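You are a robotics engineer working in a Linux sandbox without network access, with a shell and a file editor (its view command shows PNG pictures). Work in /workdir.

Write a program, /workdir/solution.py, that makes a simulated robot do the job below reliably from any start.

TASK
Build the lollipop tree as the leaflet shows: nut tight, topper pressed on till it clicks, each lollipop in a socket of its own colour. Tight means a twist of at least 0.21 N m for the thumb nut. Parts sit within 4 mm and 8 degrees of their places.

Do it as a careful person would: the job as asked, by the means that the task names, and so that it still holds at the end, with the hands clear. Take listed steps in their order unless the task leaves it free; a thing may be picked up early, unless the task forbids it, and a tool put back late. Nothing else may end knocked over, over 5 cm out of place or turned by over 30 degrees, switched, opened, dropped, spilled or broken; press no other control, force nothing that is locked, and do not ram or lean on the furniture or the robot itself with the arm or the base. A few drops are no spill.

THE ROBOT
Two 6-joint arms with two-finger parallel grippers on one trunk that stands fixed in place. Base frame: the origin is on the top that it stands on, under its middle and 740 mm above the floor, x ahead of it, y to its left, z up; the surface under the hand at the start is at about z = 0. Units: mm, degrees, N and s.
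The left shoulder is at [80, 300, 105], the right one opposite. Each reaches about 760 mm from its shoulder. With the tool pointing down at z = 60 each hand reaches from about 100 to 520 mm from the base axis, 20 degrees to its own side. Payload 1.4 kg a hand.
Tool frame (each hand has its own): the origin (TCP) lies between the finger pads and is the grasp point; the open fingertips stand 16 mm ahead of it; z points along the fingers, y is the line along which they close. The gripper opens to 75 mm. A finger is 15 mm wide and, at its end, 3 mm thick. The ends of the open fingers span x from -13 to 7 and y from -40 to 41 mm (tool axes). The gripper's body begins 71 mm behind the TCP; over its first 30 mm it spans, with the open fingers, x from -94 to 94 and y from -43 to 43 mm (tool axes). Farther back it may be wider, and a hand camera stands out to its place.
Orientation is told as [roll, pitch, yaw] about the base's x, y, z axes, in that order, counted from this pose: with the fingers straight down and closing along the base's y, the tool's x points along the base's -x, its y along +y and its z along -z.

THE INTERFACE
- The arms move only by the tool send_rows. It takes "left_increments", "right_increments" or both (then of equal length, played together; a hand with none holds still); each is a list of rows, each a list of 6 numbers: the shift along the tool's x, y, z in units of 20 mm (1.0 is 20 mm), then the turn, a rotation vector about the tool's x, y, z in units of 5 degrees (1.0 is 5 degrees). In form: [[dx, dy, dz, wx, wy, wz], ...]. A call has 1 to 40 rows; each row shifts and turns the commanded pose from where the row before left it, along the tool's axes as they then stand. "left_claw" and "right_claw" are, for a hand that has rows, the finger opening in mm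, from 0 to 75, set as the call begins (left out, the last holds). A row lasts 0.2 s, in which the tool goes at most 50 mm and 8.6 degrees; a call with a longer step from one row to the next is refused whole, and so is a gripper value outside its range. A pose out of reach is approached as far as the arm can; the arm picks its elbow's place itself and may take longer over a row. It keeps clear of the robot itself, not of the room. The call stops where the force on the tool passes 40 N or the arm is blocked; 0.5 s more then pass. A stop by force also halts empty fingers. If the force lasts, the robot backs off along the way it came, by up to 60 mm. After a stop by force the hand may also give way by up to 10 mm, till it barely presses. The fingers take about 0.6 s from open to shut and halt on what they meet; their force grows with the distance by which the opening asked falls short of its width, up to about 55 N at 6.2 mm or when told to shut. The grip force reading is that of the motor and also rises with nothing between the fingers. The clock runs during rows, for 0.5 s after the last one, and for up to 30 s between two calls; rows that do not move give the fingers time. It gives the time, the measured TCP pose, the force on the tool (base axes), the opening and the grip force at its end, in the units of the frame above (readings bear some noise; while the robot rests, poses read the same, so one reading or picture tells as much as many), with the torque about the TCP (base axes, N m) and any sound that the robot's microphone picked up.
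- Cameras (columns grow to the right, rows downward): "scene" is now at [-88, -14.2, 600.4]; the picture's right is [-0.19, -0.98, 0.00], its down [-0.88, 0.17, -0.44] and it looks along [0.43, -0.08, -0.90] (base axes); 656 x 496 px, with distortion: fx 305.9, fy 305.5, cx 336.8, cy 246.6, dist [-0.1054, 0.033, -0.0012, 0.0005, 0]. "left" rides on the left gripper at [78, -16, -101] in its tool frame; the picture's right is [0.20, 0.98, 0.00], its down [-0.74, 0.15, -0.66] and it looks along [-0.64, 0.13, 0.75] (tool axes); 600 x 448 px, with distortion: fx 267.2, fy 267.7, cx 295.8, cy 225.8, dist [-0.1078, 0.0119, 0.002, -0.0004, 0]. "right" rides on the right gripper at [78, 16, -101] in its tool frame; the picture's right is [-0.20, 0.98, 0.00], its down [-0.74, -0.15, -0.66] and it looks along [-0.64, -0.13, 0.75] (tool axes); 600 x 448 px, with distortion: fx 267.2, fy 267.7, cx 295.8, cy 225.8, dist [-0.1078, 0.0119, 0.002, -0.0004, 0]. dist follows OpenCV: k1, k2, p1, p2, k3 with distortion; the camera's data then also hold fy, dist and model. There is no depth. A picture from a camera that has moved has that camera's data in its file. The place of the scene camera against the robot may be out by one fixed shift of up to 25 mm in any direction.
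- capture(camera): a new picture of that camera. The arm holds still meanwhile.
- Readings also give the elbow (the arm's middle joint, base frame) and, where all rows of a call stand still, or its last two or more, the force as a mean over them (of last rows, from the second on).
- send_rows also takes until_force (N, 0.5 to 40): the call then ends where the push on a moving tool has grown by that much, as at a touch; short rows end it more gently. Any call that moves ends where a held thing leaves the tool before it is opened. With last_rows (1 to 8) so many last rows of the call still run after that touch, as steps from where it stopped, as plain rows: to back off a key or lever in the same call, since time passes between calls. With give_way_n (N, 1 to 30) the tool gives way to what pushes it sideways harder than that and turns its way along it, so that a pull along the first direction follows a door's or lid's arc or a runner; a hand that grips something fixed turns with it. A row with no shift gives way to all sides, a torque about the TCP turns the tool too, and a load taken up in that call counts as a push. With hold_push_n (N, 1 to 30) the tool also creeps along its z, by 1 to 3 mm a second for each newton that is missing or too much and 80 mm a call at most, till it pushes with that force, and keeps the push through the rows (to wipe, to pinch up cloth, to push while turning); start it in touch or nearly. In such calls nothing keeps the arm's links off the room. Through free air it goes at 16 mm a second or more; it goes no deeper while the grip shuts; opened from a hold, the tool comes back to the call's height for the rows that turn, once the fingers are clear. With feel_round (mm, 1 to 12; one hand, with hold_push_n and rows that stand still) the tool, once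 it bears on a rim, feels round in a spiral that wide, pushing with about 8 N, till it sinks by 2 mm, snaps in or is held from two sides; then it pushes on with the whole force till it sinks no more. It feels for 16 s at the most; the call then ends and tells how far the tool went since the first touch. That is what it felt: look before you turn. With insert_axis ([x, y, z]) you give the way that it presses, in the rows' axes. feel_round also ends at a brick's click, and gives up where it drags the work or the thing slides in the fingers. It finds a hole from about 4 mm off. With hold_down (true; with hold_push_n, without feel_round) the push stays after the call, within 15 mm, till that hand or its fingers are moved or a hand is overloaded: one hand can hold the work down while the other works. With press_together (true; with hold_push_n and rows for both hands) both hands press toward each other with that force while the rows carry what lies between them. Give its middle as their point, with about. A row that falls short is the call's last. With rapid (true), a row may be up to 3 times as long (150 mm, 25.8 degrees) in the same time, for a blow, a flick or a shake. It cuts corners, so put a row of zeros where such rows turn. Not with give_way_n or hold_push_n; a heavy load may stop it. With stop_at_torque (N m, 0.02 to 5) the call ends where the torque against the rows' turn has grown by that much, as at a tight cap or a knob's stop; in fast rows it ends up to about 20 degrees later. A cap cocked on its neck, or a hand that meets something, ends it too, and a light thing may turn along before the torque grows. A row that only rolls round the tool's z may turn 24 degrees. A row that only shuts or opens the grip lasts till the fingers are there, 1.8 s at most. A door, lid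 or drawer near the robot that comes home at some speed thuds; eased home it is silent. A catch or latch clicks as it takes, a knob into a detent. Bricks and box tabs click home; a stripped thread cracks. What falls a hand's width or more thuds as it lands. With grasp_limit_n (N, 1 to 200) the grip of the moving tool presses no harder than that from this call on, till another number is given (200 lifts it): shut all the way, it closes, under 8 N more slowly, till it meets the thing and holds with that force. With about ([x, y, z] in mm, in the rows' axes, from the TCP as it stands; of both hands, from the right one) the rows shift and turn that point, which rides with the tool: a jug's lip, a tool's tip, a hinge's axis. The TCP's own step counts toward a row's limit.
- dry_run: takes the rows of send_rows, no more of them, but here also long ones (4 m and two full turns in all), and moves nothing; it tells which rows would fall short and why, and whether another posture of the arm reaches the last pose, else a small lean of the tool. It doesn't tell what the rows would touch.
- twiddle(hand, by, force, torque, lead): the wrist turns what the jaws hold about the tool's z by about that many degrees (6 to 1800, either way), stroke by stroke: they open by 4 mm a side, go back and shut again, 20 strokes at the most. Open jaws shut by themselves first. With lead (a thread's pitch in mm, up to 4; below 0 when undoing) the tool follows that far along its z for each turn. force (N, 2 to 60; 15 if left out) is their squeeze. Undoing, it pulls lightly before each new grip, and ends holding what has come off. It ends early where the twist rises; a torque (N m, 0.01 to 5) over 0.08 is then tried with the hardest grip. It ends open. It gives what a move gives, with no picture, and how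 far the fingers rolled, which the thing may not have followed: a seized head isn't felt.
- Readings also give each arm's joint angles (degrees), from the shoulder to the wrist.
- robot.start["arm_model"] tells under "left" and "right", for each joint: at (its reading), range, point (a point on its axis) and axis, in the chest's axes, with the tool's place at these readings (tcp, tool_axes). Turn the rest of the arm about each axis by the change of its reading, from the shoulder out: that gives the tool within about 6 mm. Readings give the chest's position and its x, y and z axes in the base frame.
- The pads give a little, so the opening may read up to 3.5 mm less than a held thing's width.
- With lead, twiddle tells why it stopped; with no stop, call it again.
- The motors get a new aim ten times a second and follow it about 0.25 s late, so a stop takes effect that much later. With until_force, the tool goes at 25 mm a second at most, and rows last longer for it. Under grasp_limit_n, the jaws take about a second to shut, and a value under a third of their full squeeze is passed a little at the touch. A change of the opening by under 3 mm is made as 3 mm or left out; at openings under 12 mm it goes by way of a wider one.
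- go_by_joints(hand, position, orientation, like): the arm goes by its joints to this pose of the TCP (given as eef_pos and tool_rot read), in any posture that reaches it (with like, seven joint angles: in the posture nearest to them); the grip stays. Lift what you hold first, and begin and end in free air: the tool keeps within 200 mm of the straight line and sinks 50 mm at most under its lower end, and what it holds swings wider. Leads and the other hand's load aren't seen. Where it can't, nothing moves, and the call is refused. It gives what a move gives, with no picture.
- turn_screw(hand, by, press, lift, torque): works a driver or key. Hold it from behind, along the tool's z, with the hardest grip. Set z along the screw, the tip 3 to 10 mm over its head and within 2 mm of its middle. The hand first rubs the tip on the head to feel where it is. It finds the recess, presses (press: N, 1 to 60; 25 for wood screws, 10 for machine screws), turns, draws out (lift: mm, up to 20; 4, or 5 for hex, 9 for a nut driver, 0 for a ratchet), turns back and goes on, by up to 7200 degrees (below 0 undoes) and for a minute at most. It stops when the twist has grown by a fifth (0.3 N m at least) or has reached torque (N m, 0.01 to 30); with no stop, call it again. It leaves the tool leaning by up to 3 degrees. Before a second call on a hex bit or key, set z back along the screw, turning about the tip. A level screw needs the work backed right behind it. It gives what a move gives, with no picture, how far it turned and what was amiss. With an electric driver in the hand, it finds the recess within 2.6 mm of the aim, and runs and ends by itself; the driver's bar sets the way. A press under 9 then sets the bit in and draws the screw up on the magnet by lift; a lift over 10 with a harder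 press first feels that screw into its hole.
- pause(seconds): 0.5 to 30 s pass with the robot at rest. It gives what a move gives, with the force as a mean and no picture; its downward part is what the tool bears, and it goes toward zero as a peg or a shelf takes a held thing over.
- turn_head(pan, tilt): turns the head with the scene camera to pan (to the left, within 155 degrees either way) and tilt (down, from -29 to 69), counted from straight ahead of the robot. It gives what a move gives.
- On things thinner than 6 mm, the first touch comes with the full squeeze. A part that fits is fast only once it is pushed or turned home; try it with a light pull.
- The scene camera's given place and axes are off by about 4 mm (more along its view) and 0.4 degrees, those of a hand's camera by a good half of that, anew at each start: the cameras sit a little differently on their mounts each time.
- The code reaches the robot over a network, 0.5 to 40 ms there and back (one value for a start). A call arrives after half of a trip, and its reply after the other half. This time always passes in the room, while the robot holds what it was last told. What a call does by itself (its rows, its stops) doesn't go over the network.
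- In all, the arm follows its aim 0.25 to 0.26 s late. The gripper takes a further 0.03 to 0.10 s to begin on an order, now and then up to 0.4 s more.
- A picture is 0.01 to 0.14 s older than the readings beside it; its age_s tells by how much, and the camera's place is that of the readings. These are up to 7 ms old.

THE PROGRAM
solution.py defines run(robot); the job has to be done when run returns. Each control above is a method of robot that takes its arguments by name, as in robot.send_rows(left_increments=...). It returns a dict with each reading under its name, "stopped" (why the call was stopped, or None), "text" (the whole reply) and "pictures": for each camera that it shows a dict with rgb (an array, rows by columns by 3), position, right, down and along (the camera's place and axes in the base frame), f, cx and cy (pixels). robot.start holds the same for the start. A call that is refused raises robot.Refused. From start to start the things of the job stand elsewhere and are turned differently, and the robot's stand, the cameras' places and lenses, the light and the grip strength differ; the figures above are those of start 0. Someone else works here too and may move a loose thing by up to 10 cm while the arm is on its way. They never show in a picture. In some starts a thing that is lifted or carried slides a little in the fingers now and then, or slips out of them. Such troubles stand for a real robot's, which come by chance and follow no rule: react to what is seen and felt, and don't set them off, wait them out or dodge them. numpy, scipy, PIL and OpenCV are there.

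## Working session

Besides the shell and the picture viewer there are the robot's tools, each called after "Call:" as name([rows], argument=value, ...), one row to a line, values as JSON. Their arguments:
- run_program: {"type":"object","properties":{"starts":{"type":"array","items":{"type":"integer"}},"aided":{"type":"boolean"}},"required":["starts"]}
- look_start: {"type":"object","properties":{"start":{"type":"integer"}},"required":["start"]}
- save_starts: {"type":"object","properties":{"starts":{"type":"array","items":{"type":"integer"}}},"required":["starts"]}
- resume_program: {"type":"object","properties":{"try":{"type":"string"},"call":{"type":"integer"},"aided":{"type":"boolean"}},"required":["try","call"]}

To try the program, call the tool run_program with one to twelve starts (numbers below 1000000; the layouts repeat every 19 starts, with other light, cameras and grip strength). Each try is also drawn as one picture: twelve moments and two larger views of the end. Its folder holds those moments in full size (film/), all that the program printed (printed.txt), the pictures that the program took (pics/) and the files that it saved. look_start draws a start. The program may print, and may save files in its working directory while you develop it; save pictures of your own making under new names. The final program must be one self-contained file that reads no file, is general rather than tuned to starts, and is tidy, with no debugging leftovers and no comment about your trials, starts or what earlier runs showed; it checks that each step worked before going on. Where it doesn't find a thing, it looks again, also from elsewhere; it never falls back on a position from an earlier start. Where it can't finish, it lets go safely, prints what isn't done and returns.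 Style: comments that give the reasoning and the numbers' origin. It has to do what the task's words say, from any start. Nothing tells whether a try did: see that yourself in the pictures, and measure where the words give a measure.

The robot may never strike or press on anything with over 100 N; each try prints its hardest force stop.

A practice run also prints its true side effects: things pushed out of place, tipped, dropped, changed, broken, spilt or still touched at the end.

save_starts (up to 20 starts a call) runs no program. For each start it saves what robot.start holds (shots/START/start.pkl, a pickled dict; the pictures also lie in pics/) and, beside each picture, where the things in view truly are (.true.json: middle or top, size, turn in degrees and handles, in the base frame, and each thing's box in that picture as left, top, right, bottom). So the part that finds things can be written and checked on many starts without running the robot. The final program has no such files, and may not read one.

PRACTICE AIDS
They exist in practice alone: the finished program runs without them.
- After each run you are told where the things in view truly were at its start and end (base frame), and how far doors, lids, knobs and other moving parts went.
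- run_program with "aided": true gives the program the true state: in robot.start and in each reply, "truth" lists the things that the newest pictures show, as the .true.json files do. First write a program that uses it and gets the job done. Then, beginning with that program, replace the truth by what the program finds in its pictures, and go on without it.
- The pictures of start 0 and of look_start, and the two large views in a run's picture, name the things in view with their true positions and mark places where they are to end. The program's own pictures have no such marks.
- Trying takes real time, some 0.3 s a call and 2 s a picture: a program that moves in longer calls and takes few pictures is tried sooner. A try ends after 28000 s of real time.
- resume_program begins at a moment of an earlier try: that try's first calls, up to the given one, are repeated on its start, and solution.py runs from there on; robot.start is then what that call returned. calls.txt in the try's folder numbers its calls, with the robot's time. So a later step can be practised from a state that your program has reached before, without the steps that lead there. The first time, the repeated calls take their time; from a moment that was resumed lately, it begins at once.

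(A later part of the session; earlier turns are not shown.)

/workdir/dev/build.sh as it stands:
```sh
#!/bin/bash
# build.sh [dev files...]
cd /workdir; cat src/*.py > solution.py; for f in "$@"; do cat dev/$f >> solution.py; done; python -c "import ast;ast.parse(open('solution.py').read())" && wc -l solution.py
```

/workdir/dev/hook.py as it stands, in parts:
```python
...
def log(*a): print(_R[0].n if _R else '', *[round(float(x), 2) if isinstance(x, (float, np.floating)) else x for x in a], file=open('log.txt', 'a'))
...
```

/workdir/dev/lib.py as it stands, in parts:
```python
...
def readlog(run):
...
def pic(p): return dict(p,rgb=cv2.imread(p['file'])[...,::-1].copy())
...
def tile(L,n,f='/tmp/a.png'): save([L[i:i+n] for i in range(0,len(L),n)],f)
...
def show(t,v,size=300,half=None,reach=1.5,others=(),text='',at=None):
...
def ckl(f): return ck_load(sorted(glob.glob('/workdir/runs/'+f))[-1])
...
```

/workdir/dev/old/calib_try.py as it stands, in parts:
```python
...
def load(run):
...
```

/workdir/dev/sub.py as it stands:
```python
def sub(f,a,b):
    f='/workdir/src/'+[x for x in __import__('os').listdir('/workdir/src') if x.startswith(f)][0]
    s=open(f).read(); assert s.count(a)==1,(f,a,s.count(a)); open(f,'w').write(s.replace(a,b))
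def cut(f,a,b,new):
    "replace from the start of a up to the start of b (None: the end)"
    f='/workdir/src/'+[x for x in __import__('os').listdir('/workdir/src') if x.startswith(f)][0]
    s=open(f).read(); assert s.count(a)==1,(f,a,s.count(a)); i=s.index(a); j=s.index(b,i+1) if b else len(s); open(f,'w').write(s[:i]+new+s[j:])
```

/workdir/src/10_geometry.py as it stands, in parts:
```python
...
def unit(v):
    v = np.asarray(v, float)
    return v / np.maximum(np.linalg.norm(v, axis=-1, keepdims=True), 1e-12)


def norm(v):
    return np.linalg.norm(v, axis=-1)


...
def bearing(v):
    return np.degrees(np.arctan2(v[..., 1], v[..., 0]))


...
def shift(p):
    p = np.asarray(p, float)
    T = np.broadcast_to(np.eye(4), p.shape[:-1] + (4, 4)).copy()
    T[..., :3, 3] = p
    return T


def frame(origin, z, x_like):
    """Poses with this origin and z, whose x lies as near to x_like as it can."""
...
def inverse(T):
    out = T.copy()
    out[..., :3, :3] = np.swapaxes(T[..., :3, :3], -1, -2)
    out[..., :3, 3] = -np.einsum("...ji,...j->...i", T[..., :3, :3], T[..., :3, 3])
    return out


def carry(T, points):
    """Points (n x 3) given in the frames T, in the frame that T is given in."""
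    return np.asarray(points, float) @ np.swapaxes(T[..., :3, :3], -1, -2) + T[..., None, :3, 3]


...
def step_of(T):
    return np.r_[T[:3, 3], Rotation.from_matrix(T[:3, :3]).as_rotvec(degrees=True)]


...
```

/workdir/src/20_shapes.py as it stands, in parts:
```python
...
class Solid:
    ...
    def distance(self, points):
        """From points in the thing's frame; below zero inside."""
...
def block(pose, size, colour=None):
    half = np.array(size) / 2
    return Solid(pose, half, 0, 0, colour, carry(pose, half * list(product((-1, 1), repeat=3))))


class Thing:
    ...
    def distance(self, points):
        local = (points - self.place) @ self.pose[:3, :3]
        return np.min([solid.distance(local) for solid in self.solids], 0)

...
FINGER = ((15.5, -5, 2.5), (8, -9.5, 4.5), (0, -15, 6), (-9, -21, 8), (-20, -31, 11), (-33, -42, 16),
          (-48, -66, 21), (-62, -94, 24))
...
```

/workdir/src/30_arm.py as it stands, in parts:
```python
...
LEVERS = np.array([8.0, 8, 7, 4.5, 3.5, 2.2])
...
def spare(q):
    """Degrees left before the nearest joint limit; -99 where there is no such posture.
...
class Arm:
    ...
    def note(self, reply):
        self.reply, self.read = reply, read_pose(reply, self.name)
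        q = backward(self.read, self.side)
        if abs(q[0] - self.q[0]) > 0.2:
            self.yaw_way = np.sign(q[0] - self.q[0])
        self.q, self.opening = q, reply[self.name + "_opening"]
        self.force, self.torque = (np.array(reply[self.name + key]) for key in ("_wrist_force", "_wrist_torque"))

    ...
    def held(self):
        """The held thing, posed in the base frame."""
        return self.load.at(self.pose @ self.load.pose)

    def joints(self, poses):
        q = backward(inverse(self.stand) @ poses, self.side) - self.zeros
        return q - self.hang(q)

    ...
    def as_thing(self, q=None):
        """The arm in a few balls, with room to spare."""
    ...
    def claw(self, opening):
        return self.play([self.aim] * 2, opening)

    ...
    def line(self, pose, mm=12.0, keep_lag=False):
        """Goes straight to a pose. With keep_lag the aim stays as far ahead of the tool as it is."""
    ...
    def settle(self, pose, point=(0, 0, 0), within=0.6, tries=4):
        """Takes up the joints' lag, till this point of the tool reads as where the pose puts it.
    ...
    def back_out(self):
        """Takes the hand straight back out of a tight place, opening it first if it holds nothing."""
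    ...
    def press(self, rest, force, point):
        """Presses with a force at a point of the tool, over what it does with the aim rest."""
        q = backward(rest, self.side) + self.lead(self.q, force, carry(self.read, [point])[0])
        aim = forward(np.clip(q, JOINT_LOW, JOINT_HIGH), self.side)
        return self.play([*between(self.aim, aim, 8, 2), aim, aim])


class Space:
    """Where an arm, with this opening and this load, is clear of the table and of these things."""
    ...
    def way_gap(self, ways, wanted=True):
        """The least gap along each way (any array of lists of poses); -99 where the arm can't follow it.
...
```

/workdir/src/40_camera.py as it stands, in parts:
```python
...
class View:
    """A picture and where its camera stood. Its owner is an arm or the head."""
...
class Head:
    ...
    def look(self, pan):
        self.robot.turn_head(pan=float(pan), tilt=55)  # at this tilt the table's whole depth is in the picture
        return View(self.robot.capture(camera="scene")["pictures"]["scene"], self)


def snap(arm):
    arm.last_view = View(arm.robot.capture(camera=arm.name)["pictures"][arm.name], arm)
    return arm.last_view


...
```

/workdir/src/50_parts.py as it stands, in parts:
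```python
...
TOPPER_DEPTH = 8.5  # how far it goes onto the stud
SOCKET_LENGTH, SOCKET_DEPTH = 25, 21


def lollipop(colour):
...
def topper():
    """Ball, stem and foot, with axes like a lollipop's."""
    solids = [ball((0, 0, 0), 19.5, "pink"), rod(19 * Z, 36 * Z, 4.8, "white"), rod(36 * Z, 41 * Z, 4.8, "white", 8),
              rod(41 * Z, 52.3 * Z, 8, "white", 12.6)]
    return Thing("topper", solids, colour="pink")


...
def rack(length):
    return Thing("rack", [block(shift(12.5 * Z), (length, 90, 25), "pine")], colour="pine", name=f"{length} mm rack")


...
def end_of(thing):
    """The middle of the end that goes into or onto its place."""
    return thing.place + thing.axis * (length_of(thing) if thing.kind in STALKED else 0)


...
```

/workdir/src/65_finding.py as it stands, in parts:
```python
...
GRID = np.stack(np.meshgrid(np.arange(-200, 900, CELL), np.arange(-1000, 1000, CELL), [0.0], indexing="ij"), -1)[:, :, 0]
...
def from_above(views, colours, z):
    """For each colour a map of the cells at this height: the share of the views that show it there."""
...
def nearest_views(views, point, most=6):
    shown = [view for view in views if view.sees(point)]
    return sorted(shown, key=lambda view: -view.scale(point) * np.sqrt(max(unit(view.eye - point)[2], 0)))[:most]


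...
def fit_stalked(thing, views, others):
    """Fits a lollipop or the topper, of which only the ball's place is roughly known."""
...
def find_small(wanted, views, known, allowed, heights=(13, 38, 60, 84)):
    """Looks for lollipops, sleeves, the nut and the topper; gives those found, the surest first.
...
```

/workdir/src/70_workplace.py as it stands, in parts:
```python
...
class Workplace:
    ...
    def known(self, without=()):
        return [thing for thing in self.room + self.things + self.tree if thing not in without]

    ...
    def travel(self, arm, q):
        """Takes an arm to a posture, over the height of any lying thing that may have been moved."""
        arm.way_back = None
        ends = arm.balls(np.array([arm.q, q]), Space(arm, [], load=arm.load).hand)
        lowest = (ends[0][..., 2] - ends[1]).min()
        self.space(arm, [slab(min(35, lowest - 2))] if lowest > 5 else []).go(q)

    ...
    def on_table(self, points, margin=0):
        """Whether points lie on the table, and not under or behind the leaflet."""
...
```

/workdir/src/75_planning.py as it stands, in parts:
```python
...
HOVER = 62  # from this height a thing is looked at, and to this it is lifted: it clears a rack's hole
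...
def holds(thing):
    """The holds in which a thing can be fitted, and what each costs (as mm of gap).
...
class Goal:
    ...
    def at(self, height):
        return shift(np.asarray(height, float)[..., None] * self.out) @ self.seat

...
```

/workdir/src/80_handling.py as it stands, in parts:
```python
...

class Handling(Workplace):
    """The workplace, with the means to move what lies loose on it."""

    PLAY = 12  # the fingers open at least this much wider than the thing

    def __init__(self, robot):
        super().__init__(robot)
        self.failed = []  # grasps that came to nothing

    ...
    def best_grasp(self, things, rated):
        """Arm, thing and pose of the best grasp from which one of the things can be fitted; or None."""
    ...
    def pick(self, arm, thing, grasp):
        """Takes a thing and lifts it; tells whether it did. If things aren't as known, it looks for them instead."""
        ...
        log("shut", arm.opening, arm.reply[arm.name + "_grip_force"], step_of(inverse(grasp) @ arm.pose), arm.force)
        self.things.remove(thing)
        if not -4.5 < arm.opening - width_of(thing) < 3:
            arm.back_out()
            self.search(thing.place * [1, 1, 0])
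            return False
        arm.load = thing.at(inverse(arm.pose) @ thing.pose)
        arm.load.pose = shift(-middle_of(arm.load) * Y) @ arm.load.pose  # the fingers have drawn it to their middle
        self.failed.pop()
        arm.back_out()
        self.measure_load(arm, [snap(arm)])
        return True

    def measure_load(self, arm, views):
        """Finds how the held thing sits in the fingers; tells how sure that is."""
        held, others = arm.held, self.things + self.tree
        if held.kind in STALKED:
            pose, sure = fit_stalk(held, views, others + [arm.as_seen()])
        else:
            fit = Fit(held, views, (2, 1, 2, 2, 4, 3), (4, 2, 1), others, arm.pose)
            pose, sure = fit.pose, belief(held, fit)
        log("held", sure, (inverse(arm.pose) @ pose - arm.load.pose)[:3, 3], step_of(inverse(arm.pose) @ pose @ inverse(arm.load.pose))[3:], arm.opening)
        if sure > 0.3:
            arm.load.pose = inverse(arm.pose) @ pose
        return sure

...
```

Call:
run_program(starts=[0,12,13,14,15,16,17,18], aided=true)

```text
start 0: the program ran to its end; ended at 270 s after 105 calls; force stops 0; side effects: none; picture: runs/023_start0/film.png
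truly, at the start (base frame, mm): short sleeve middle [485.0, 202.0, 11.0], turned -13.0 degrees; long sleeve middle [312.0, 422.0, 23.0], turned -7.0 degrees; large tier middle [325.0, 115.0, 15.0], turned -89.0 degrees; small tier middle [324.0, -253.0, 15.0], turned 13.0 degrees; red lollipop middle [141.0, -32.0, 9.0], turned 76.0 degrees; yellow lollipop middle [273.0, -493.0, 9.0], turned 78.0 degrees; red lollipop middle [259.0, -555.0, 9.0], turned 91.0 degrees; yellow lollipop middle [348.0, 326.0, 51.0], turned 108.0 degrees; red lollipop middle [180.0, -387.0, 9.0], turned 151.0 degrees; yellow lollipop middle [453.0, -32.0, 9.0], turned -5.0 degrees; red lollipop middle [167.0, 216.0, 9.0], turned -56.0 degrees; yellow lollipop middle [495.0, 290.0, 9.0], turned 19.0 degrees; green lollipop middle [130.0, -134.0, 9.0], turned -158.0 degrees; purple lollipop middle [82.0, 62.0, 9.0], turned 15.0 degrees; orange lollipop middle [112.0, -498.0, 9.0], turned -120.0 degrees; green lollipop middle [424.0, 395.0, 9.0], turned -146.0 degrees
truly, at the end (base frame, mm): short sleeve middle [485.0, 202.0, 11.0], turned -13.0 degrees; long sleeve middle [312.0, 422.0, 23.0], turned -7.0 degrees; large tier middle [325.0, 115.0, 15.0], turned -89.0 degrees; small tier middle [324.0, -253.0, 15.0], turned 13.0 degrees; red lollipop middle [141.0, -32.0, 9.0], turned 76.0 degrees; yellow lollipop middle [273.0, -493.0, 9.0], turned 78.0 degrees; red lollipop middle [259.0, -555.0, 9.0], turned 91.0 degrees; yellow lollipop middle [352.0, 331.0, 51.0], turned 133.0 degrees; red lollipop middle [180.0, -387.0, 9.0], turned 151.0 degrees; yellow lollipop middle [453.0, -32.0, 9.0], turned -5.0 degrees; red lollipop middle [167.0, 216.0, 9.0], turned -56.0 degrees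; yellow lollipop middle [495.0, 290.0, 9.0], turned 19.0 degrees; green lollipop middle [130.0, -134.0, 9.0], turned -158.0 degrees; purple lollipop middle [82.0, 62.0, 9.0], turned 15.0 degrees; orange lollipop middle [112.0, -498.0, 9.0], turned -120.0 degrees; green lollipop middle [424.0, 395.0, 9.0], turned -146.0 degrees
missing [] cpu 44 rss 209
192 mm rack [ 322.7 -412.9    0.4] [-0.  0.  1.] 1
144 mm rack [310.4 299.5   0.2] [-0.  0.  1.] 5
yellow lollipop [342.9 329.5  83.4] [-0. -0. -1.] -162
base [309.8 -72.4   0. ] [0. 0. 1.] 0
score 17.0

start 12: the program ran to its end; ended at 109 s after 61 calls; force stops 0; side effects: none; picture: runs/023_start12/film.png
truly, at the start (base frame, mm): short sleeve middle [435.0, -169.0, 11.0], turned 145.0 degrees; long sleeve middle [347.0, -29.0, 23.0], turned 94.0 degrees; large tier middle [206.0, 44.0, 15.0], turned -168.0 degrees; small tier middle [212.0, -390.0, 15.0], turned 14.0 degrees; red lollipop middle [378.0, 80.0, 9.0], turned 101.0 degrees; yellow lollipop middle [307.0, -634.0, 9.0], turned -93.0 degrees; red lollipop middle [448.0, -634.0, 9.0], turned 166.0 degrees; yellow lollipop middle [493.0, 210.0, 9.0], turned -6.0 degrees; red lollipop middle [454.0, -470.0, 9.0], turned 179.0 degrees; red lollipop middle [436.0, -44.0, 9.0], turned 26.0 degrees; yellow lollipop middle [164.0, 181.0, 9.0], turned 172.0 degrees; green lollipop middle [190.0, -148.0, 9.0], turned -176.0 degrees; purple lollipop middle [348.0, 310.0, 9.0], turned 142.0 degrees; orange lollipop middle [58.0, -460.0, 9.0], turned 38.0 degrees; green lollipop middle [539.0, 112.0, 9.0], turned -91.0 degrees; purple lollipop middle [165.0, -631.0, 9.0], turned -106.0 degrees
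truly, at the end (base frame, mm): short sleeve middle [435.0, -169.0, 11.0], turned 145.0 degrees; long sleeve middle [347.0, -29.0, 23.0], turned 94.0 degrees; large tier middle [206.0, 44.0, 15.0], turned -168.0 degrees; small tier middle [212.0, -390.0, 15.0], turned 14.0 degrees; red lollipop middle [378.0, 80.0, 9.0], turned 101.0 degrees; yellow lollipop middle [307.0, -634.0, 9.0], turned -93.0 degrees; red lollipop middle [448.0, -634.0, 9.0], turned 166.0 degrees; yellow lollipop middle [493.0, 210.0, 9.0], turned -6.0 degrees; red lollipop middle [454.0, -470.0, 9.0], turned 179.0 degrees; yellow lollipop middle [553.0, -404.0, 10.0], turned -53.0 degrees; red lollipop middle [436.0, -44.0, 9.0], turned 26.0 degrees; yellow lollipop middle [164.0, 181.0, 9.0], turned 172.0 degrees; green lollipop middle [190.0, -148.0, 9.0], turned -176.0 degrees; purple lollipop middle [348.0, 310.0, 9.0], turned 142.0 degrees; green lollipop middle [539.0, 112.0, 9.0], turned -91.0 degrees; purple lollipop middle [165.0, -631.0, 9.0], turned -106.0 degrees
missing [] cpu 45 rss 209
192 mm rack [329.5 211.4  -0.2] [-0.  0.  1.] 1
144 mm rack [ 358.9 -508.6   -0.1] [ 0. -0.  1.] 1
base [ 316.7 -168.9   -0. ] [0. 0. 1.] 2

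start 13: the program ran to its end; ended at 265 s after 103 calls; force stops 0; side effects: none; picture: runs/023_start13/film.png
truly, at the start (base frame, mm): short sleeve middle [468.0, 395.0, 11.0], turned -61.0 degrees; long sleeve middle [446.0, 48.0, 23.0], turned 111.0 degrees; large tier middle [234.0, 330.0, 15.0], turned -65.0 degrees; small tier middle [229.0, -63.0, 15.0], turned -167.0 degrees; red lollipop middle [423.0, 453.0, 9.0], turned 101.0 degrees; yellow lollipop middle [424.0, -289.0, 9.0], turned -89.0 degrees; red lollipop middle [265.0, -329.0, 9.0], turned -16.0 degrees; yellow lollipop middle [324.0, 480.0, 51.0], turned -90.0 degrees; red lollipop middle [436.0, -208.0, 8.0], turned 2.0 degrees; yellow lollipop middle [377.0, -141.0, 8.0], turned 75.0 degrees; red lollipop middle [289.0, 645.0, 9.0], turned 54.0 degrees; yellow lollipop middle [158.0, 502.0, 8.0], turned 130.0 degrees; green lollipop middle [348.0, -64.0, 9.0], turned 174.0 degrees; purple lollipop middle [153.0, 583.0, 9.0], turned 140.0 degrees; orange lollipop middle [579.0, -100.0, 9.0], turned 130.0 degrees; green lollipop middle [469.0, 553.0, 9.0], turned -157.0 degrees
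truly, at the end (base frame, mm): short sleeve middle [468.0, 395.0, 11.0], turned -61.0 degrees; long sleeve middle [446.0, 48.0, 23.0], turned 111.0 degrees; large tier middle [234.0, 330.0, 15.0], turned -65.0 degrees; small tier middle [229.0, -63.0, 15.0], turned -167.0 degrees; red lollipop middle [423.0, 453.0, 9.0], turned 101.0 degrees; yellow lollipop middle [424.0, -289.0, 9.0], turned -89.0 degrees; red lollipop middle [265.0, -329.0, 9.0], turned -16.0 degrees; yellow lollipop middle [324.0, 479.0, 51.0], turned -91.0 degrees; red lollipop middle [436.0, -208.0, 8.0], turned 2.0 degrees; yellow lollipop middle [377.0, -141.0, 8.0], turned 75.0 degrees; red lollipop middle [289.0, 645.0, 9.0], turned 54.0 degrees; yellow lollipop middle [158.0, 502.0, 8.0], turned 130.0 degrees; green lollipop middle [348.0, -64.0, 9.0], turned 174.0 degrees; purple lollipop middle [153.0, 583.0, 9.0], turned 140.0 degrees; orange lollipop middle [579.0, -100.0, 9.0], turned 130.0 degrees; green lollipop middle [469.0, 553.0, 9.0], turned -157.0 degrees
missing [] cpu 44 rss 209
192 mm rack [ 308.9 -192.3    0.3] [0. 0. 1.] -3
144 mm rack [325.  509.3  -0.8] [-0.  0.  1.] 1
purple lollipop [ 225.  -159.9   37.8] [-0.8 -0.4 -0.5] -175
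yellow lollipop [326.4 483.9  84.7] [-0.  0. -1.] -179
base [319.9 127.8  -0. ] [-0. -0.  1.] 0
score 17.0

start 14: the program ran to its end; ended at 115 s after 60 calls; force stops 0; side effects: none; picture: runs/023_start14/film.png
truly, at the start (base frame, mm): short sleeve middle [199.0, -92.0, 11.0], turned -46.0 degrees; long sleeve middle [420.0, -243.0, 23.0], turned -91.0 degrees; large tier middle [302.0, 40.0, 15.0], turned -90.0 degrees; small tier middle [182.0, -371.0, 15.0], turned 98.0 degrees; red lollipop middle [448.0, 49.0, 9.0], turned -87.0 degrees; yellow lollipop middle [291.0, -660.0, 8.0], turned -103.0 degrees; red lollipop middle [125.0, -519.0, 9.0], turned 99.0 degrees; yellow lollipop middle [172.0, 230.0, 9.0], turned -112.0 degrees; red lollipop middle [139.0, -622.0, 9.0], turned -15.0 degrees; yellow lollipop middle [445.0, -169.0, 9.0], turned -65.0 degrees; red lollipop middle [500.0, 252.0, 9.0], turned 48.0 degrees; yellow lollipop middle [108.0, 38.0, 9.0], turned -171.0 degrees; green lollipop middle [349.0, -314.0, 9.0], turned 114.0 degrees; purple lollipop middle [107.0, -108.0, 9.0], turned -117.0 degrees; orange lollipop middle [409.0, -665.0, 8.0], turned -147.0 degrees; green lollipop middle [441.0, 111.0, 9.0], turned 128.0 degrees
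truly, at the end (base frame, mm): short sleeve middle [199.0, -92.0, 11.0], turned -46.0 degrees; long sleeve middle [420.0, -243.0, 23.0], turned -91.0 degrees; large tier middle [302.0, 40.0, 15.0], turned -90.0 degrees; small tier middle [182.0, -371.0, 15.0], turned 98.0 degrees; red lollipop middle [448.0, 49.0, 9.0], turned -87.0 degrees; yellow lollipop middle [291.0, -660.0, 8.0], turned -103.0 degrees; red lollipop middle [125.0, -519.0, 9.0], turned 99.0 degrees; yellow lollipop middle [172.0, 230.0, 9.0], turned -112.0 degrees; red lollipop middle [139.0, -622.0, 9.0], turned -15.0 degrees; yellow lollipop middle [445.0, -169.0, 9.0], turned -65.0 degrees; red lollipop middle [500.0, 252.0, 9.0], turned 48.0 degrees; yellow lollipop middle [108.0, 38.0, 9.0], turned -171.0 degrees; green lollipop middle [349.0, -314.0, 9.0], turned 114.0 degrees; purple lollipop middle [107.0, -108.0, 9.0], turned -117.0 degrees; orange lollipop middle [409.0, -665.0, 8.0], turned -147.0 degrees; green lollipop middle [441.0, 111.0, 9.0], turned 128.0 degrees
missing [] cpu 44 rss 209
192 mm rack [ 331.5 -507.5   -0.3] [-0. -0.  1.] 1
144 mm rack [312.2 212.3  -0.3] [-0. -0.  1.] 2
base [ 312.3 -167.1    0. ] [0. 0. 1.] 2

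start 15: the program ran to its end; ended at 263 s after 105 calls; force stops 0; side effects: none; picture: runs/023_start15/film.png
truly, at the start (base frame, mm): short sleeve middle [165.0, 99.0, 11.0], turned -73.0 degrees; long sleeve middle [486.0, 220.0, 23.0], turned -73.0 degrees; large tier middle [302.0, 219.0, 15.0], turned -78.0 degrees; small tier middle [232.0, -144.0, 15.0], turned -38.0 degrees; red lollipop middle [247.0, 387.0, 8.0], turned -134.0 degrees; yellow lollipop middle [457.0, -411.0, 9.0], turned -58.0 degrees; yellow lollipop middle [188.0, 386.0, 8.0], turned 81.0 degrees; red lollipop middle [483.0, -207.0, 9.0], turned 74.0 degrees; yellow lollipop middle [339.0, -472.0, 9.0], turned -139.0 degrees; red lollipop middle [512.0, 302.0, 9.0], turned -136.0 degrees; yellow lollipop middle [289.0, 483.0, 51.0], turned 75.0 degrees; green lollipop middle [412.0, -190.0, 9.0], turned -36.0 degrees; purple lollipop middle [480.0, 470.0, 9.0], turned 165.0 degrees; orange lollipop middle [203.0, -314.0, 8.0], turned -24.0 degrees; green lollipop middle [458.0, 508.0, 8.0], turned -13.0 degrees; purple lollipop middle [526.0, -308.0, 9.0], turned -14.0 degrees
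truly, at the end (base frame, mm): short sleeve middle [165.0, 99.0, 11.0], turned -73.0 degrees; long sleeve middle [486.0, 220.0, 23.0], turned -73.0 degrees; large tier middle [302.0, 219.0, 15.0], turned -78.0 degrees; small tier middle [232.0, -144.0, 15.0], turned -38.0 degrees; red lollipop middle [246.0, 386.0, 8.0], turned -135.0 degrees; yellow lollipop middle [457.0, -411.0, 9.0], turned -58.0 degrees; red lollipop middle [157.0, -371.0, 9.0], turned 176.0 degrees; yellow lollipop middle [188.0, 386.0, 8.0], turned 81.0 degrees; red lollipop middle [483.0, -207.0, 9.0], turned 74.0 degrees; yellow lollipop middle [339.0, -472.0, 9.0], turned -139.0 degrees; red lollipop middle [512.0, 302.0, 9.0], turned -136.0 degrees; yellow lollipop middle [289.0, 481.0, 51.0], turned 75.0 degrees; green lollipop middle [412.0, -190.0, 9.0], turned -36.0 degrees; purple lollipop middle [480.0, 470.0, 9.0], turned 165.0 degrees; orange lollipop middle [203.0, -314.0, 8.0], turned -24.0 degrees; green lollipop middle [458.0, 508.0, 8.0], turned -13.0 degrees
missing [] cpu 46 rss 209
192 mm rack [ 327.  -319.2   -0.2] [-0. -0.  1.] 0
144 mm rack [300.6 455.    0.1] [-0.  0.  1.] 23
yellow lollipop [294.6 481.9  83.6] [-0.  -0.1 -1. ] -168
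base [316.7  20.9   0. ] [ 0. -0.  1.] 0
score 17.0

start 16: the program ran to its end; ended at 114 s after 60 calls; force stops 0; side effects: none; picture: runs/023_start16/film.png
truly, at the start (base frame, mm): short sleeve middle [104.0, -21.0, 11.0], turned 68.0 degrees; long sleeve middle [516.0, 321.0, 23.0], turned -75.0 degrees; large tier middle [308.0, 114.0, 15.0], turned -89.0 degrees; small tier middle [207.0, -295.0, 15.0], turned 89.0 degrees; red lollipop middle [338.0, 238.0, 8.0], turned 72.0 degrees; yellow lollipop middle [505.0, -357.0, 9.0], turned 134.0 degrees; red lollipop middle [400.0, -554.0, 9.0], turned 107.0 degrees; yellow lollipop middle [215.0, 292.0, 9.0], turned -5.0 degrees; red lollipop middle [465.0, -128.0, 9.0], turned 41.0 degrees; yellow lollipop middle [284.0, -188.0, 9.0], turned -35.0 degrees; red lollipop middle [143.0, 87.0, 9.0], turned -173.0 degrees; yellow lollipop middle [367.0, 391.0, 9.0], turned 76.0 degrees; green lollipop middle [565.0, -440.0, 9.0], turned -85.0 degrees; purple lollipop middle [483.0, 234.0, 9.0], turned 92.0 degrees; orange lollipop middle [123.0, -141.0, 9.0], turned 177.0 degrees; green lollipop middle [444.0, 174.0, 9.0], turned 129.0 degrees
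truly, at the end (base frame, mm): short sleeve middle [104.0, -21.0, 11.0], turned 68.0 degrees; long sleeve middle [516.0, 321.0, 23.0], turned -75.0 degrees; large tier middle [308.0, 114.0, 15.0], turned -89.0 degrees; small tier middle [207.0, -295.0, 15.0], turned 89.0 degrees; red lollipop middle [338.0, 238.0, 8.0], turned 72.0 degrees; yellow lollipop middle [505.0, -357.0, 9.0], turned 134.0 degrees; red lollipop middle [400.0, -554.0, 9.0], turned 107.0 degrees; yellow lollipop middle [215.0, 292.0, 9.0], turned -5.0 degrees; red lollipop middle [465.0, -128.0, 9.0], turned 41.0 degrees; yellow lollipop middle [284.0, -188.0, 9.0], turned -35.0 degrees; red lollipop middle [143.0, 87.0, 9.0], turned -173.0 degrees; yellow lollipop middle [367.0, 391.0, 9.0], turned 76.0 degrees; green lollipop middle [565.0, -440.0, 9.0], turned -85.0 degrees; purple lollipop middle [483.0, 234.0, 9.0], turned 92.0 degrees; orange lollipop middle [123.0, -141.0, 9.0], turned 177.0 degrees; green lollipop middle [444.0, 174.0, 9.0], turned 129.0 degrees
missing [] cpu 44 rss 209
192 mm rack [ 314.2 -419.    -0. ] [-0.  0.  1.] 0
144 mm rack [317.9 303.3   0.4] [ 0. -0.  1.] 0
base [305.8 -77.9  -0.1] [0. 0. 1.] 0

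start 17: the program ran to its end; ended at 115 s after 61 calls; force stops 0; side effects: none; picture: runs/023_start17/film.png
truly, at the start (base frame, mm): short sleeve middle [446.0, 247.0, 11.0], turned -78.0 degrees; long sleeve middle [460.0, 448.0, 23.0], turned -34.0 degrees; large tier middle [337.0, 445.0, 15.0], turned -87.0 degrees; small tier middle [302.0, 13.0, 15.0], turned 165.0 degrees; red lollipop middle [536.0, 557.0, 9.0], turned -54.0 degrees; yellow lollipop middle [558.0, -99.0, 9.0], turned 123.0 degrees; red lollipop middle [452.0, -25.0, 9.0], turned 86.0 degrees; yellow lollipop middle [540.0, 638.0, 9.0], turned -90.0 degrees; red lollipop middle [454.0, -74.0, 9.0], turned 40.0 degrees; yellow lollipop middle [490.0, 82.0, 9.0], turned -21.0 degrees; red lollipop middle [456.0, 336.0, 9.0], turned -179.0 degrees; yellow lollipop middle [177.0, 272.0, 9.0], turned -154.0 degrees; green lollipop middle [424.0, -274.0, 9.0], turned 52.0 degrees; purple lollipop middle [188.0, 678.0, 9.0], turned 84.0 degrees; orange lollipop middle [418.0, 108.0, 9.0], turned 92.0 degrees; green lollipop middle [99.0, 434.0, 9.0], turned -129.0 degrees
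truly, at the end (base frame, mm): short sleeve middle [446.0, 247.0, 11.0], turned -78.0 degrees; long sleeve middle [460.0, 448.0, 23.0], turned -34.0 degrees; large tier middle [337.0, 445.0, 15.0], turned -87.0 degrees; small tier middle [302.0, 13.0, 15.0], turned 165.0 degrees; red lollipop middle [536.0, 557.0, 9.0], turned -54.0 degrees; yellow lollipop middle [558.0, -99.0, 9.0], turned 123.0 degrees; red lollipop middle [452.0, -25.0, 9.0], turned 86.0 degrees; yellow lollipop middle [540.0, 638.0, 9.0], turned -90.0 degrees; red lollipop middle [454.0, -74.0, 9.0], turned 40.0 degrees; yellow lollipop middle [490.0, 82.0, 9.0], turned -21.0 degrees; red lollipop middle [456.0, 336.0, 9.0], turned -179.0 degrees; yellow lollipop middle [177.0, 272.0, 9.0], turned -154.0 degrees; green lollipop middle [424.0, -274.0, 9.0], turned 52.0 degrees; purple lollipop middle [188.0, 678.0, 9.0], turned 84.0 degrees; orange lollipop middle [418.0, 108.0, 9.0], turned 92.0 degrees; green lollipop middle [99.0, 434.0, 9.0], turned -129.0 degrees
missing ['topper'] cpu 47 rss 209
192 mm rack [ 318.7 -111.3   -0.5] [-0.  0.  1.] 1
144 mm rack [307.9 608.8   0.1] [0. 0. 1.] 1
base [303.  228.4   0.1] [0. 0. 1.] 0

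start 18: the program ran to its end; ended at 111 s after 62 calls; force stops 0; side effects: none; picture: runs/023_start18/film.png
truly, at the start (base frame, mm): short sleeve middle [200.0, 148.0, 11.0], turned -70.0 degrees; long sleeve middle [466.0, 299.0, 23.0], turned -71.0 degrees; large tier middle [281.0, 334.0, 15.0], turned 79.0 degrees; small tier middle [292.0, -72.0, 15.0], turned 150.0 degrees; red lollipop middle [156.0, 645.0, 9.0], turned 104.0 degrees; yellow lollipop middle [412.0, -133.0, 9.0], turned -120.0 degrees; red lollipop middle [467.0, -47.0, 9.0], turned -96.0 degrees; yellow lollipop middle [465.0, 246.0, 9.0], turned -95.0 degrees; red lollipop middle [512.0, -212.0, 8.0], turned -103.0 degrees; yellow lollipop middle [122.0, 115.0, 9.0], turned 8.0 degrees; red lollipop middle [476.0, 514.0, 9.0], turned 96.0 degrees; yellow lollipop middle [454.0, 419.0, 9.0], turned -142.0 degrees; green lollipop middle [414.0, 15.0, 9.0], turned 108.0 degrees; purple lollipop middle [539.0, 427.0, 9.0], turned -178.0 degrees; orange lollipop middle [492.0, -108.0, 9.0], turned -71.0 degrees; green lollipop middle [156.0, 507.0, 9.0], turned -144.0 degrees
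truly, at the end (base frame, mm): short sleeve middle [200.0, 148.0, 11.0], turned -70.0 degrees; long sleeve middle [466.0, 299.0, 23.0], turned -71.0 degrees; large tier middle [281.0, 334.0, 15.0], turned 79.0 degrees; small tier middle [292.0, -72.0, 15.0], turned 150.0 degrees; red lollipop middle [156.0, 645.0, 9.0], turned 104.0 degrees; yellow lollipop middle [412.0, -133.0, 9.0], turned -120.0 degrees; red lollipop middle [467.0, -47.0, 9.0], turned -96.0 degrees; yellow lollipop middle [465.0, 246.0, 9.0], turned -95.0 degrees; red lollipop middle [512.0, -212.0, 8.0], turned -103.0 degrees; yellow lollipop middle [122.0, 115.0, 9.0], turned 8.0 degrees; red lollipop middle [476.0, 514.0, 9.0], turned 96.0 degrees; yellow lollipop middle [454.0, 419.0, 9.0], turned -142.0 degrees; green lollipop middle [414.0, 15.0, 9.0], turned 108.0 degrees; purple lollipop middle [539.0, 427.0, 9.0], turned -178.0 degrees; orange lollipop middle [492.0, -108.0, 9.0], turned -71.0 degrees; green lollipop middle [156.0, 507.0, 9.0], turned -144.0 degrees
missing [] cpu 45 rss 209
192 mm rack [ 310.  -214.2    0.3] [-0.  0.  1.] 0
144 mm rack [308.4 505.5   0.2] [0. 0. 1.] 0
base [298.5 125.5  -0. ] [ 0. -0.  1.] -1
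```

```bash
cd /workdir; for k in 0 12 13 14 15 16 17 18; do echo == $k; cut -c1-170 runs/023_start$k/log.txt; done
```

```text
== 0
60 ck_60_survey.pkl clock 110 real 316
76 shut 1.51 [-0.8  0.2  2.1] rack 0.94 36 z at stick 0.88 [311.5 298.5   0.7] 0.22 7.78
78 lift 2.14 [-0.3  1.  -0.7] rack 0.92 37 z at stick 1.15 [312.9 298.    1.2] 0.49 10.98
80 lift 3.76 [-1.4 -0.2 -3.6] rack 0.92 38 z at stick 1.95 [318.8 295.9   0.9] 2.67 20.83
82 wait 3.76 [-1.4 -0.2 -3.6] rack 0.92 37 z at stick 1.72 [327.1 297.5   0.8] 2.87 26.4
85 twist 5.49 [ 0.1 -0.5 -2.2] rack 0.82 38 z at stick 3.03 [327.9 301.4   2. ] 2.58 26.35
88 twist 6.31 [ 3.3  3.6 -6.8] rack 0.86 37 z at stick 1.29 [326.5 301.2   0.6] 2.03 25.69
91 twist 6.25 [-0.6 -1.9  0.5] rack 0.95 38 z at stick 0.58 [328.6 300.7   0. ] 2.22 25.79
94 twist 6.43 [-0.5  0.3 -5.7] rack 0.89 37 z at stick -0.71 [326.8 299.1  -1.1] 4.16 23.47
97 rock 6.19 [-0.1  0.6 -1.8] rack 0.82 39 z at stick 0.52 [329.5 300.6  -0.1] 3.27 23.8
100 rock 6.67 [ 2.5 -0.4 -1.6] rack 0.82 39 z at stick 0.64 [333.4 302.2   0. ] 2.35 24.44
102 down 3.32 [-0.7 -1.4  1.4] rack 0.85 39 z at stick -2.71 [339.4 304.1  -2.4] 4.65 22.48
104 open 4.39 [ 0.2 -0.2  0.7] rack 0.9 39 z at stick -2.86 [338.8 304.9  -2.9] 3.81 23.61
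== 12
61 ck_61_survey.pkl clock 109 real 319
== 13
60 ck_60_survey.pkl clock 107 real 314
74 shut -1.23 [-0.2 -0.6  1. ] rack 0.76 70 z at stick 1.67 [322.9 512.8   0.6] 1.93 1.57
76 lift 1.16 [-0.1 -1.1 -0.9] rack 0.79 70 z at stick 1.5 [322.4 513.5   0.5] 1.85 1.3
78 lift 5.06 [-0.5  0.2 -1.1] rack 0.84 70 z at stick 1.93 [322.5 513.    0.8] 2.0 1.55
80 wait 5.06 [-0.5  0.2 -1.1] rack 0.79 70 z at stick 1.92 [322.5 512.8   0.8] 2.04 1.65
83 twist 7.2 [-0.8  0.4  0.1] rack 0.81 70 z at stick 1.46 [323.  512.    0.5] 1.89 1.46
86 twist 7.14 [ 0.   0.3 -0.2] rack 0.8 70 z at stick 1.38 [322.7 511.8   0.5] 1.73 1.33
89 twist 7.48 [-0.9 -0.8 -0.4] rack 0.81 70 z at stick 1.32 [322.3 511.    0.4] 1.7 0.98
92 twist 7.25 [ 0.4  0.4 -0.1] rack 0.86 70 z at stick 1.15 [322.3 511.1   0.3] 1.71 0.86
95 rock 7.53 [ 0.1  0.1 -0.3] rack 0.86 70 z at stick 1.06 [322.1 511.3   0.2] 1.69 1.69
98 rock 8.0 [-0.8 -0.3 -0.9] rack 0.84 70 z at stick 1.31 [322.  511.1   0.4] 1.82 1.84
100 down -0.73 [-0.2  0.   1.2] rack 0.83 70 z at stick 0.68 [322.1 512.4  -0.1] 1.5 1.13
102 open -2.03 [-0.3  0.1 -0.4] rack 0.86 70 z at stick 1.17 [322.2 511.9   0.3] 1.63 1.21
== 14
60 ck_60_survey.pkl clock 115 real 325
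== 15
60 ck_60_survey.pkl clock 102 real 287
76 shut -0.36 [ 1.  -0.5  0.5] rack 1.0 38 z at stick -0.17 [301.6 454.7  -0.2] 0.03 23.03
78 lift 2.83 [ 1.2  1.  -0.3] rack 1.0 37 z at stick 0.33 [302.  454.2   0.2] 0.29 23.1
80 lift 5.4 [0. 1. 0.] rack 1.0 37 z at stick 0.17 [302.  453.9   0. ] 0.27 23.01
82 wait 5.4 [0. 1. 0.] rack 1.0 37 z at stick 0.2 [302.  454.    0.1] 0.24 22.98
85 twist 10.21 [-1.1  0.  -0.6] rack 1.0 36 z at stick 0.32 [302.6 452.8   0.2] 0.31 23.02
88 twist 11.42 [-0.1  1.3 -0.3] rack 1.0 35 z at stick 0.15 [302.5 452.8   0.1] 0.18 22.97
91 twist 10.32 [-1.   0.5 -0.9] rack 1.0 36 z at stick 0.22 [301.9 453.4   0.1] 0.23 23.39
94 twist 9.61 [-1.3  0.  -0.2] rack 1.0 36 z at stick 0.1 [302.8 451.9  -0. ] 0.22 23.04
97 rock 10.69 [-0.2 -0.6 -0.1] rack 1.0 35 z at stick 0.04 [302.1 452.9  -0. ] 0.2 23.33
100 rock 10.01 [-0.7  0.  -0.5] rack 1.0 36 z at stick 0.33 [302.2 452.8   0.2] 0.26 23.31
102 down 1.53 [ 0.5 -0.2  0.7] rack 1.0 38 z at stick 0.09 [302.  452.5  -0. ] 0.24 23.28
104 open 1.04 [-1.   0.3  0.1] rack 1.0 38 z at stick -0.15 [301.9 452.9  -0.3] 0.28 23.31
== 16
60 ck_60_survey.pkl clock 114 real 318
== 17
61 ck_61_survey.pkl clock 115 real 332
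== 18
62 ck_62_survey.pkl clock 111 real 318
```

```bash
cd /workdir; cat > /tmp/e.py <<'E'
exec(open('/workdir/dev/sub.py').read())
sub('80','''        self.failed.pop()
        arm.back_out()
''','''        self.failed.pop()
        if out is not Z:
            self.draw(arm)
        arm.back_out()
''')
sub('80','''    def measure_load(self, arm, views):''','''    def hold_down(self, arm, rack, near):
        """Presses an arm's shut fingertips on a rack, near a point; gives its aim at rest, or None if it can't."""
        n, tip = 6000, FINGER[0][0] * Z
        points = carry(rack.pose, self.rng.uniform(-1, 1, (n, 3)) * (rack.solids[0].half - 12) * [1, 1, 0] + RACK_TOP * Z)
        ahead = unit(points - arm.foot) * self.rng.uniform(0, 2, (n, 1)) - Z + self.rng.normal(size=(n, 3)) * 0.3
        poses = frame(points, ahead, self.rng.normal(size=(n, 3))) @ shift(-tip)
        q = arm.joints(poses)
        lead = arm.lead(q, -HOLD_DOWN * Z, points)
        good = np.flatnonzero((spare(q) > 3) & (spare(q + lead) > 0))[:600]
        other = self.arms[arm is self.arms[0]]
        lifted = other.as_thing(other.joints(shift(HOVER * Z) @ other.pose))
        space = Space(arm, self.known() + [other.as_thing(), lifted, other.held], 0)
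        gaps = space.way_gap(shift([8 * Z, 45 * Z]) @ poses[good, None])
        costs = np.where(gaps > 4, norm(points[good] - near) + norm(lead[good] * LEVERS) / 3, np.inf)
        log("hold down", len(good), np.isfinite(costs).sum())
        if not np.isfinite(costs).any():
            return None
        pose = poses[good[costs.argmin()]]
        log(" at", pose[:3, 3] - near, pose[:3, 2], lead[good[costs.argmin()]])
        arm.claw(0)
        self.travel(arm, arm.joints(shift(45 * Z) @ pose))
        arm.way_back = shift(45 * Z) @ pose, 0
        arm.line(shift(7 * Z) @ pose)
        arm.settle(shift(2 * Z) @ pose, tip)
        rest = shift(-2 * Z) @ arm.aim
        arm.press(rest, -HOLD_DOWN * Z, tip)
        log(" pressed", arm.force, step_of(inverse(pose) @ arm.pose))
        return rest

    def draw(self, arm):
        """Draws the held lollipop out of its rack. A stick may bind there, and the rack is light."""
        other, place, out = self.arms[arm is self.arms[0]], arm.held.place, -arm.held.axis
        rack = min((thing for thing in self.things if thing.kind == "rack"), key=lambda rack: rack.distance(place), default=None)
        rest = self.hold_down(other, rack, end_of(arm.held)) if rack else None
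        if rest is None:
            return
        aim, force, risen = arm.read, 2, 0
        while risen < 24 and force < HOLD_DOWN:
            arm.press(shift((risen + 3) * out) @ aim, force * out, arm.load.place)
            force += 2 * ((arm.held.place - place) @ out < risen + 2)
            risen = (arm.held.place - place) @ out
            log(" draw", force, risen, arm.force, other.force, step_of(inverse(aim) @ arm.read), other.pose[:3, 3]); snap(arm)
        arm.press(shift(risen * out) @ aim, 0 * out, arm.load.place)
        other.press(rest, 0 * Z, 0 * Z)
        other.back_out()

    def measure_load(self, arm, views):''')
sub('50','''SOCKET_LENGTH, SOCKET_DEPTH = 25, 21
''','''SOCKET_LENGTH, SOCKET_DEPTH = 25, 21
RACK_TOP = 25
''')
sub('50','''[block(shift(12.5 * Z), (length, 90, 25), "pine")]''','''[block(shift(RACK_TOP / 2 * Z), (length, 90, RACK_TOP), "pine")]''')
sub('80','''class Handling(Workplace):''','''HOLD_DOWN = 20  # N: half of what stops the robot


class Handling(Workplace):''')
E
python /tmp/e.py
cat > dev/e9.py <<'E'
def experiment(robot, w):
    t = [t for t in w.things if t.kind == 'lollipop' and t.place[2] > 70][0]
    plan = w.best_grasp([t], [np.zeros((5, 36)) - holds(t)[1][:, None]] * 2)
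    print(w.pick(*plan)); w.head.look(30)
E
echo 023_start0/ck_60_survey.pkl > dev/resume.txt; dev/build.sh hook.py e9.py
cat > /tmp/t.py <<'E'
exec(open('/workdir/dev/lib.py').read())
L=readlog('023_start17'); w=ckl('023_start17/ck_*'); V=[]
for n,kw,rep in L:
    if n=='send_rows':
        for b in w.arms: b.note(rep)
    if n=='capture': V.append(View(pic(rep['pictures'][kw['camera']]),w.head if kw['camera']=='scene' else w.arms[kw['camera']=='right']))
m=from_above(V,['pink'],20)[0]; c=GRID[np.unravel_index(ndimage.gaussian_filter(m,2).argmax(),m.shape)]+20*Z; print(c,m.max(), w.on_table(c[None]))
N=nearest_views(V,c)
tile([show(topper().at(shift(c)),v,210,70,0,at=c) for v in N],6)
print([(b,t.place,t.axis) for b,t in find_small([topper()],V,w.known(),w.on_table(GRID))])
f=fit_stalked(topper().at(shift(c)),N,w.known()); print(f.share,f.pose,f.count)
print([(t.name,t.place,bearing(t.pose[:3,0])) for t in w.things if norm(t.place-c)<150 or t.kind=='leaflet'])
E
python /tmp/t.py
```

```text
2440 solution.py
[  84. -100.   20.] 0.9973919 [ True]
[]
[0.57 0.43 0.43 0.4 ] [[  0.07   0.34  -0.94  77.27]
 [  0.06   0.94   0.35 -98.08]
 [  1.    -0.08   0.04  18.07]
 [  0.     0.     0.     1.  ]] [226  74  56  93]
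[('leaflet', array([524.89, 279.28,   0.05]), np.float64(0.5832992330898562)), ('purple lollipop', array([139.86,  22.33,  13.15]), np.float64(-156.3576527453947))]
```

Call:
resume_program(try="023_start0", call=60, aided=true)

```text
start 0: the program ran to its end; ended at 162 s after 37 calls; force stops 1, the hardest at 40 N; side effects: none; picture: runs/024_start0/film.png
truly, at the start (base frame, mm): short sleeve middle [485.0, 202.0, 11.0], turned -13.0 degrees; long sleeve middle [312.0, 422.0, 23.0], turned -7.0 degrees; large tier middle [325.0, 115.0, 15.0], turned -89.0 degrees; small tier middle [324.0, -253.0, 15.0], turned 13.0 degrees; red lollipop middle [141.0, -32.0, 9.0], turned 76.0 degrees; yellow lollipop middle [273.0, -493.0, 9.0], turned 78.0 degrees; red lollipop middle [259.0, -555.0, 9.0], turned 91.0 degrees; yellow lollipop middle [348.0, 326.0, 51.0], turned 108.0 degrees; red lollipop middle [180.0, -387.0, 9.0], turned 151.0 degrees; yellow lollipop middle [453.0, -32.0, 9.0], turned -5.0 degrees; red lollipop middle [167.0, 216.0, 9.0], turned -56.0 degrees; yellow lollipop middle [495.0, 290.0, 9.0], turned 19.0 degrees; green lollipop middle [130.0, -134.0, 9.0], turned -158.0 degrees; purple lollipop middle [82.0, 62.0, 9.0], turned 15.0 degrees; orange lollipop middle [112.0, -498.0, 9.0], turned -120.0 degrees; green lollipop middle [424.0, 395.0, 9.0], turned -146.0 degrees
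truly, at the end (base frame, mm): long sleeve middle [312.0, 422.0, 23.0], turned -7.0 degrees; large tier middle [325.0, 115.0, 15.0], turned -89.0 degrees; small tier middle [324.0, -253.0, 15.0], turned 13.0 degrees; red lollipop middle [141.0, -32.0, 9.0], turned 76.0 degrees; yellow lollipop middle [273.0, -493.0, 9.0], turned 78.0 degrees; red lollipop middle [259.0, -555.0, 9.0], turned 91.0 degrees; yellow lollipop middle [348.0, 329.0, 57.0], turned 118.0 degrees; red lollipop middle [180.0, -387.0, 9.0], turned 151.0 degrees; yellow lollipop middle [453.0, -32.0, 9.0], turned -5.0 degrees; red lollipop middle [167.0, 216.0, 9.0], turned -56.0 degrees; yellow lollipop middle [495.0, 290.0, 9.0], turned 19.0 degrees; green lollipop middle [130.0, -134.0, 9.0], turned -158.0 degrees; purple lollipop middle [82.0, 62.0, 9.0], turned 15.0 degrees; orange lollipop middle [112.0, -498.0, 9.0], turned -120.0 degrees; green lollipop middle [424.0, 395.0, 9.0], turned -146.0 degrees; purple lollipop middle [447.0, -320.0, 9.0], turned -159.0 degrees
Traceback (most recent call last):
  File "solution.py", line 2425, in run
    try: experiment(robot, _resume(robot))
         ~~~~~~~~~~^^^^^^^^^^^^^^^^^^^^^^^
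  File "solution.py", line 2440, in experiment
    print(w.pick(*plan)); w.head.look(30)
          ~~~~~~^^^^^^^
  File "solution.py", line 1842, in pick
    arm.back_out()
    ~~~~~~~~~~~~^^
  File "solution.py", line 526, in back_out
    self.line(pose, 8 if self.load else 12)
    ~~~~~~~~~^^^^^^^^^^^^^^^^^^^^^^^^^^^^^^
  File "solution.py", line 495, in line
    stopped = self.play([*aims, goal])
  File "solution.py", line 461, in play
    raise Trouble(f"the {lost.name} slipped out of the fingers")
<run_path>.Trouble: the yellow lollipop slipped out of the fingers
```

```bash
cd /workdir; cut -c1-200 runs/024*/log.txt
```

```text
63 seen yellow lollipop 0.83 [-0.6 -4.2  1.6]
69 shut 25.2 54.6 [-1.7  1.5 -0.2 -0.3 -0.4  0.3] [ 3.2 -1.9 -0.5]
69 hold down 600 72
69  at [  7.3 -65.7  24.9] [-0.1  0.9 -0.5] [ 0.   8.6  5.3 14.8 11.9 -4.8]
77  pressed [-1.6 -0.7  0.2] [ 4.4 -3.4 -4.9  0.6  1.3  4.4]
78  draw 4 -0.03 [-0.9 -0.4 -1.6] [-1.6 -0.7  0.2] [ 0.8 -2.1 -1.1  0.7  0.4  0.5] [344.8 255.8  33.2]
80  draw 6 1.36 [-0.8 -0.2 -2.9] [-1.6 -0.7  0.2] [-0.4 -2.1 -1.9  0.9  0.3  0.9] [344.8 255.8  33.2]
82  draw 6 4.56 [-2.4  0.6 -3.3] [-1.6 -0.7  0.2] [-3.4 -2.1 -3.2  1.1  0.2  1.5] [344.8 255.8  33.2]
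84  draw 8 6.25 [-0.7 -0.5 -4.8] [-1.6 -0.7  0.2] [-4.6 -1.8 -4.5  1.1  0.4  1.9] [344.8 255.8  33.2]
86  draw 8 9.76 [-1.4 -0.7 -7.2] [-1.6 -0.7  0.2] [-8.  -1.3 -5.6  1.  -0.1  2.7] [344.8 255.8  33.2]
88  draw 8 13.36 [-0.4 -1.2 -7.3] [-1.6 -0.7  0.2] [-11.1  -1.   -7.6   0.9  -0.2   3.2] [344.8 255.8  33.2]
90  draw 10 14.54 [-0.7 -0.6 -7.4] [-1.6 -0.7  0.2] [-11.6  -1.2  -8.9   0.9   0.2   3.2] [344.8 255.8  33.2]
92  draw 10 25.81 [-1.8 -1.2 -6.4] [-1.6 -0.7  0.2] [-23.9  -3.  -11.    1.6  -2.    3.2] [344.8 255.8  33.2]
```

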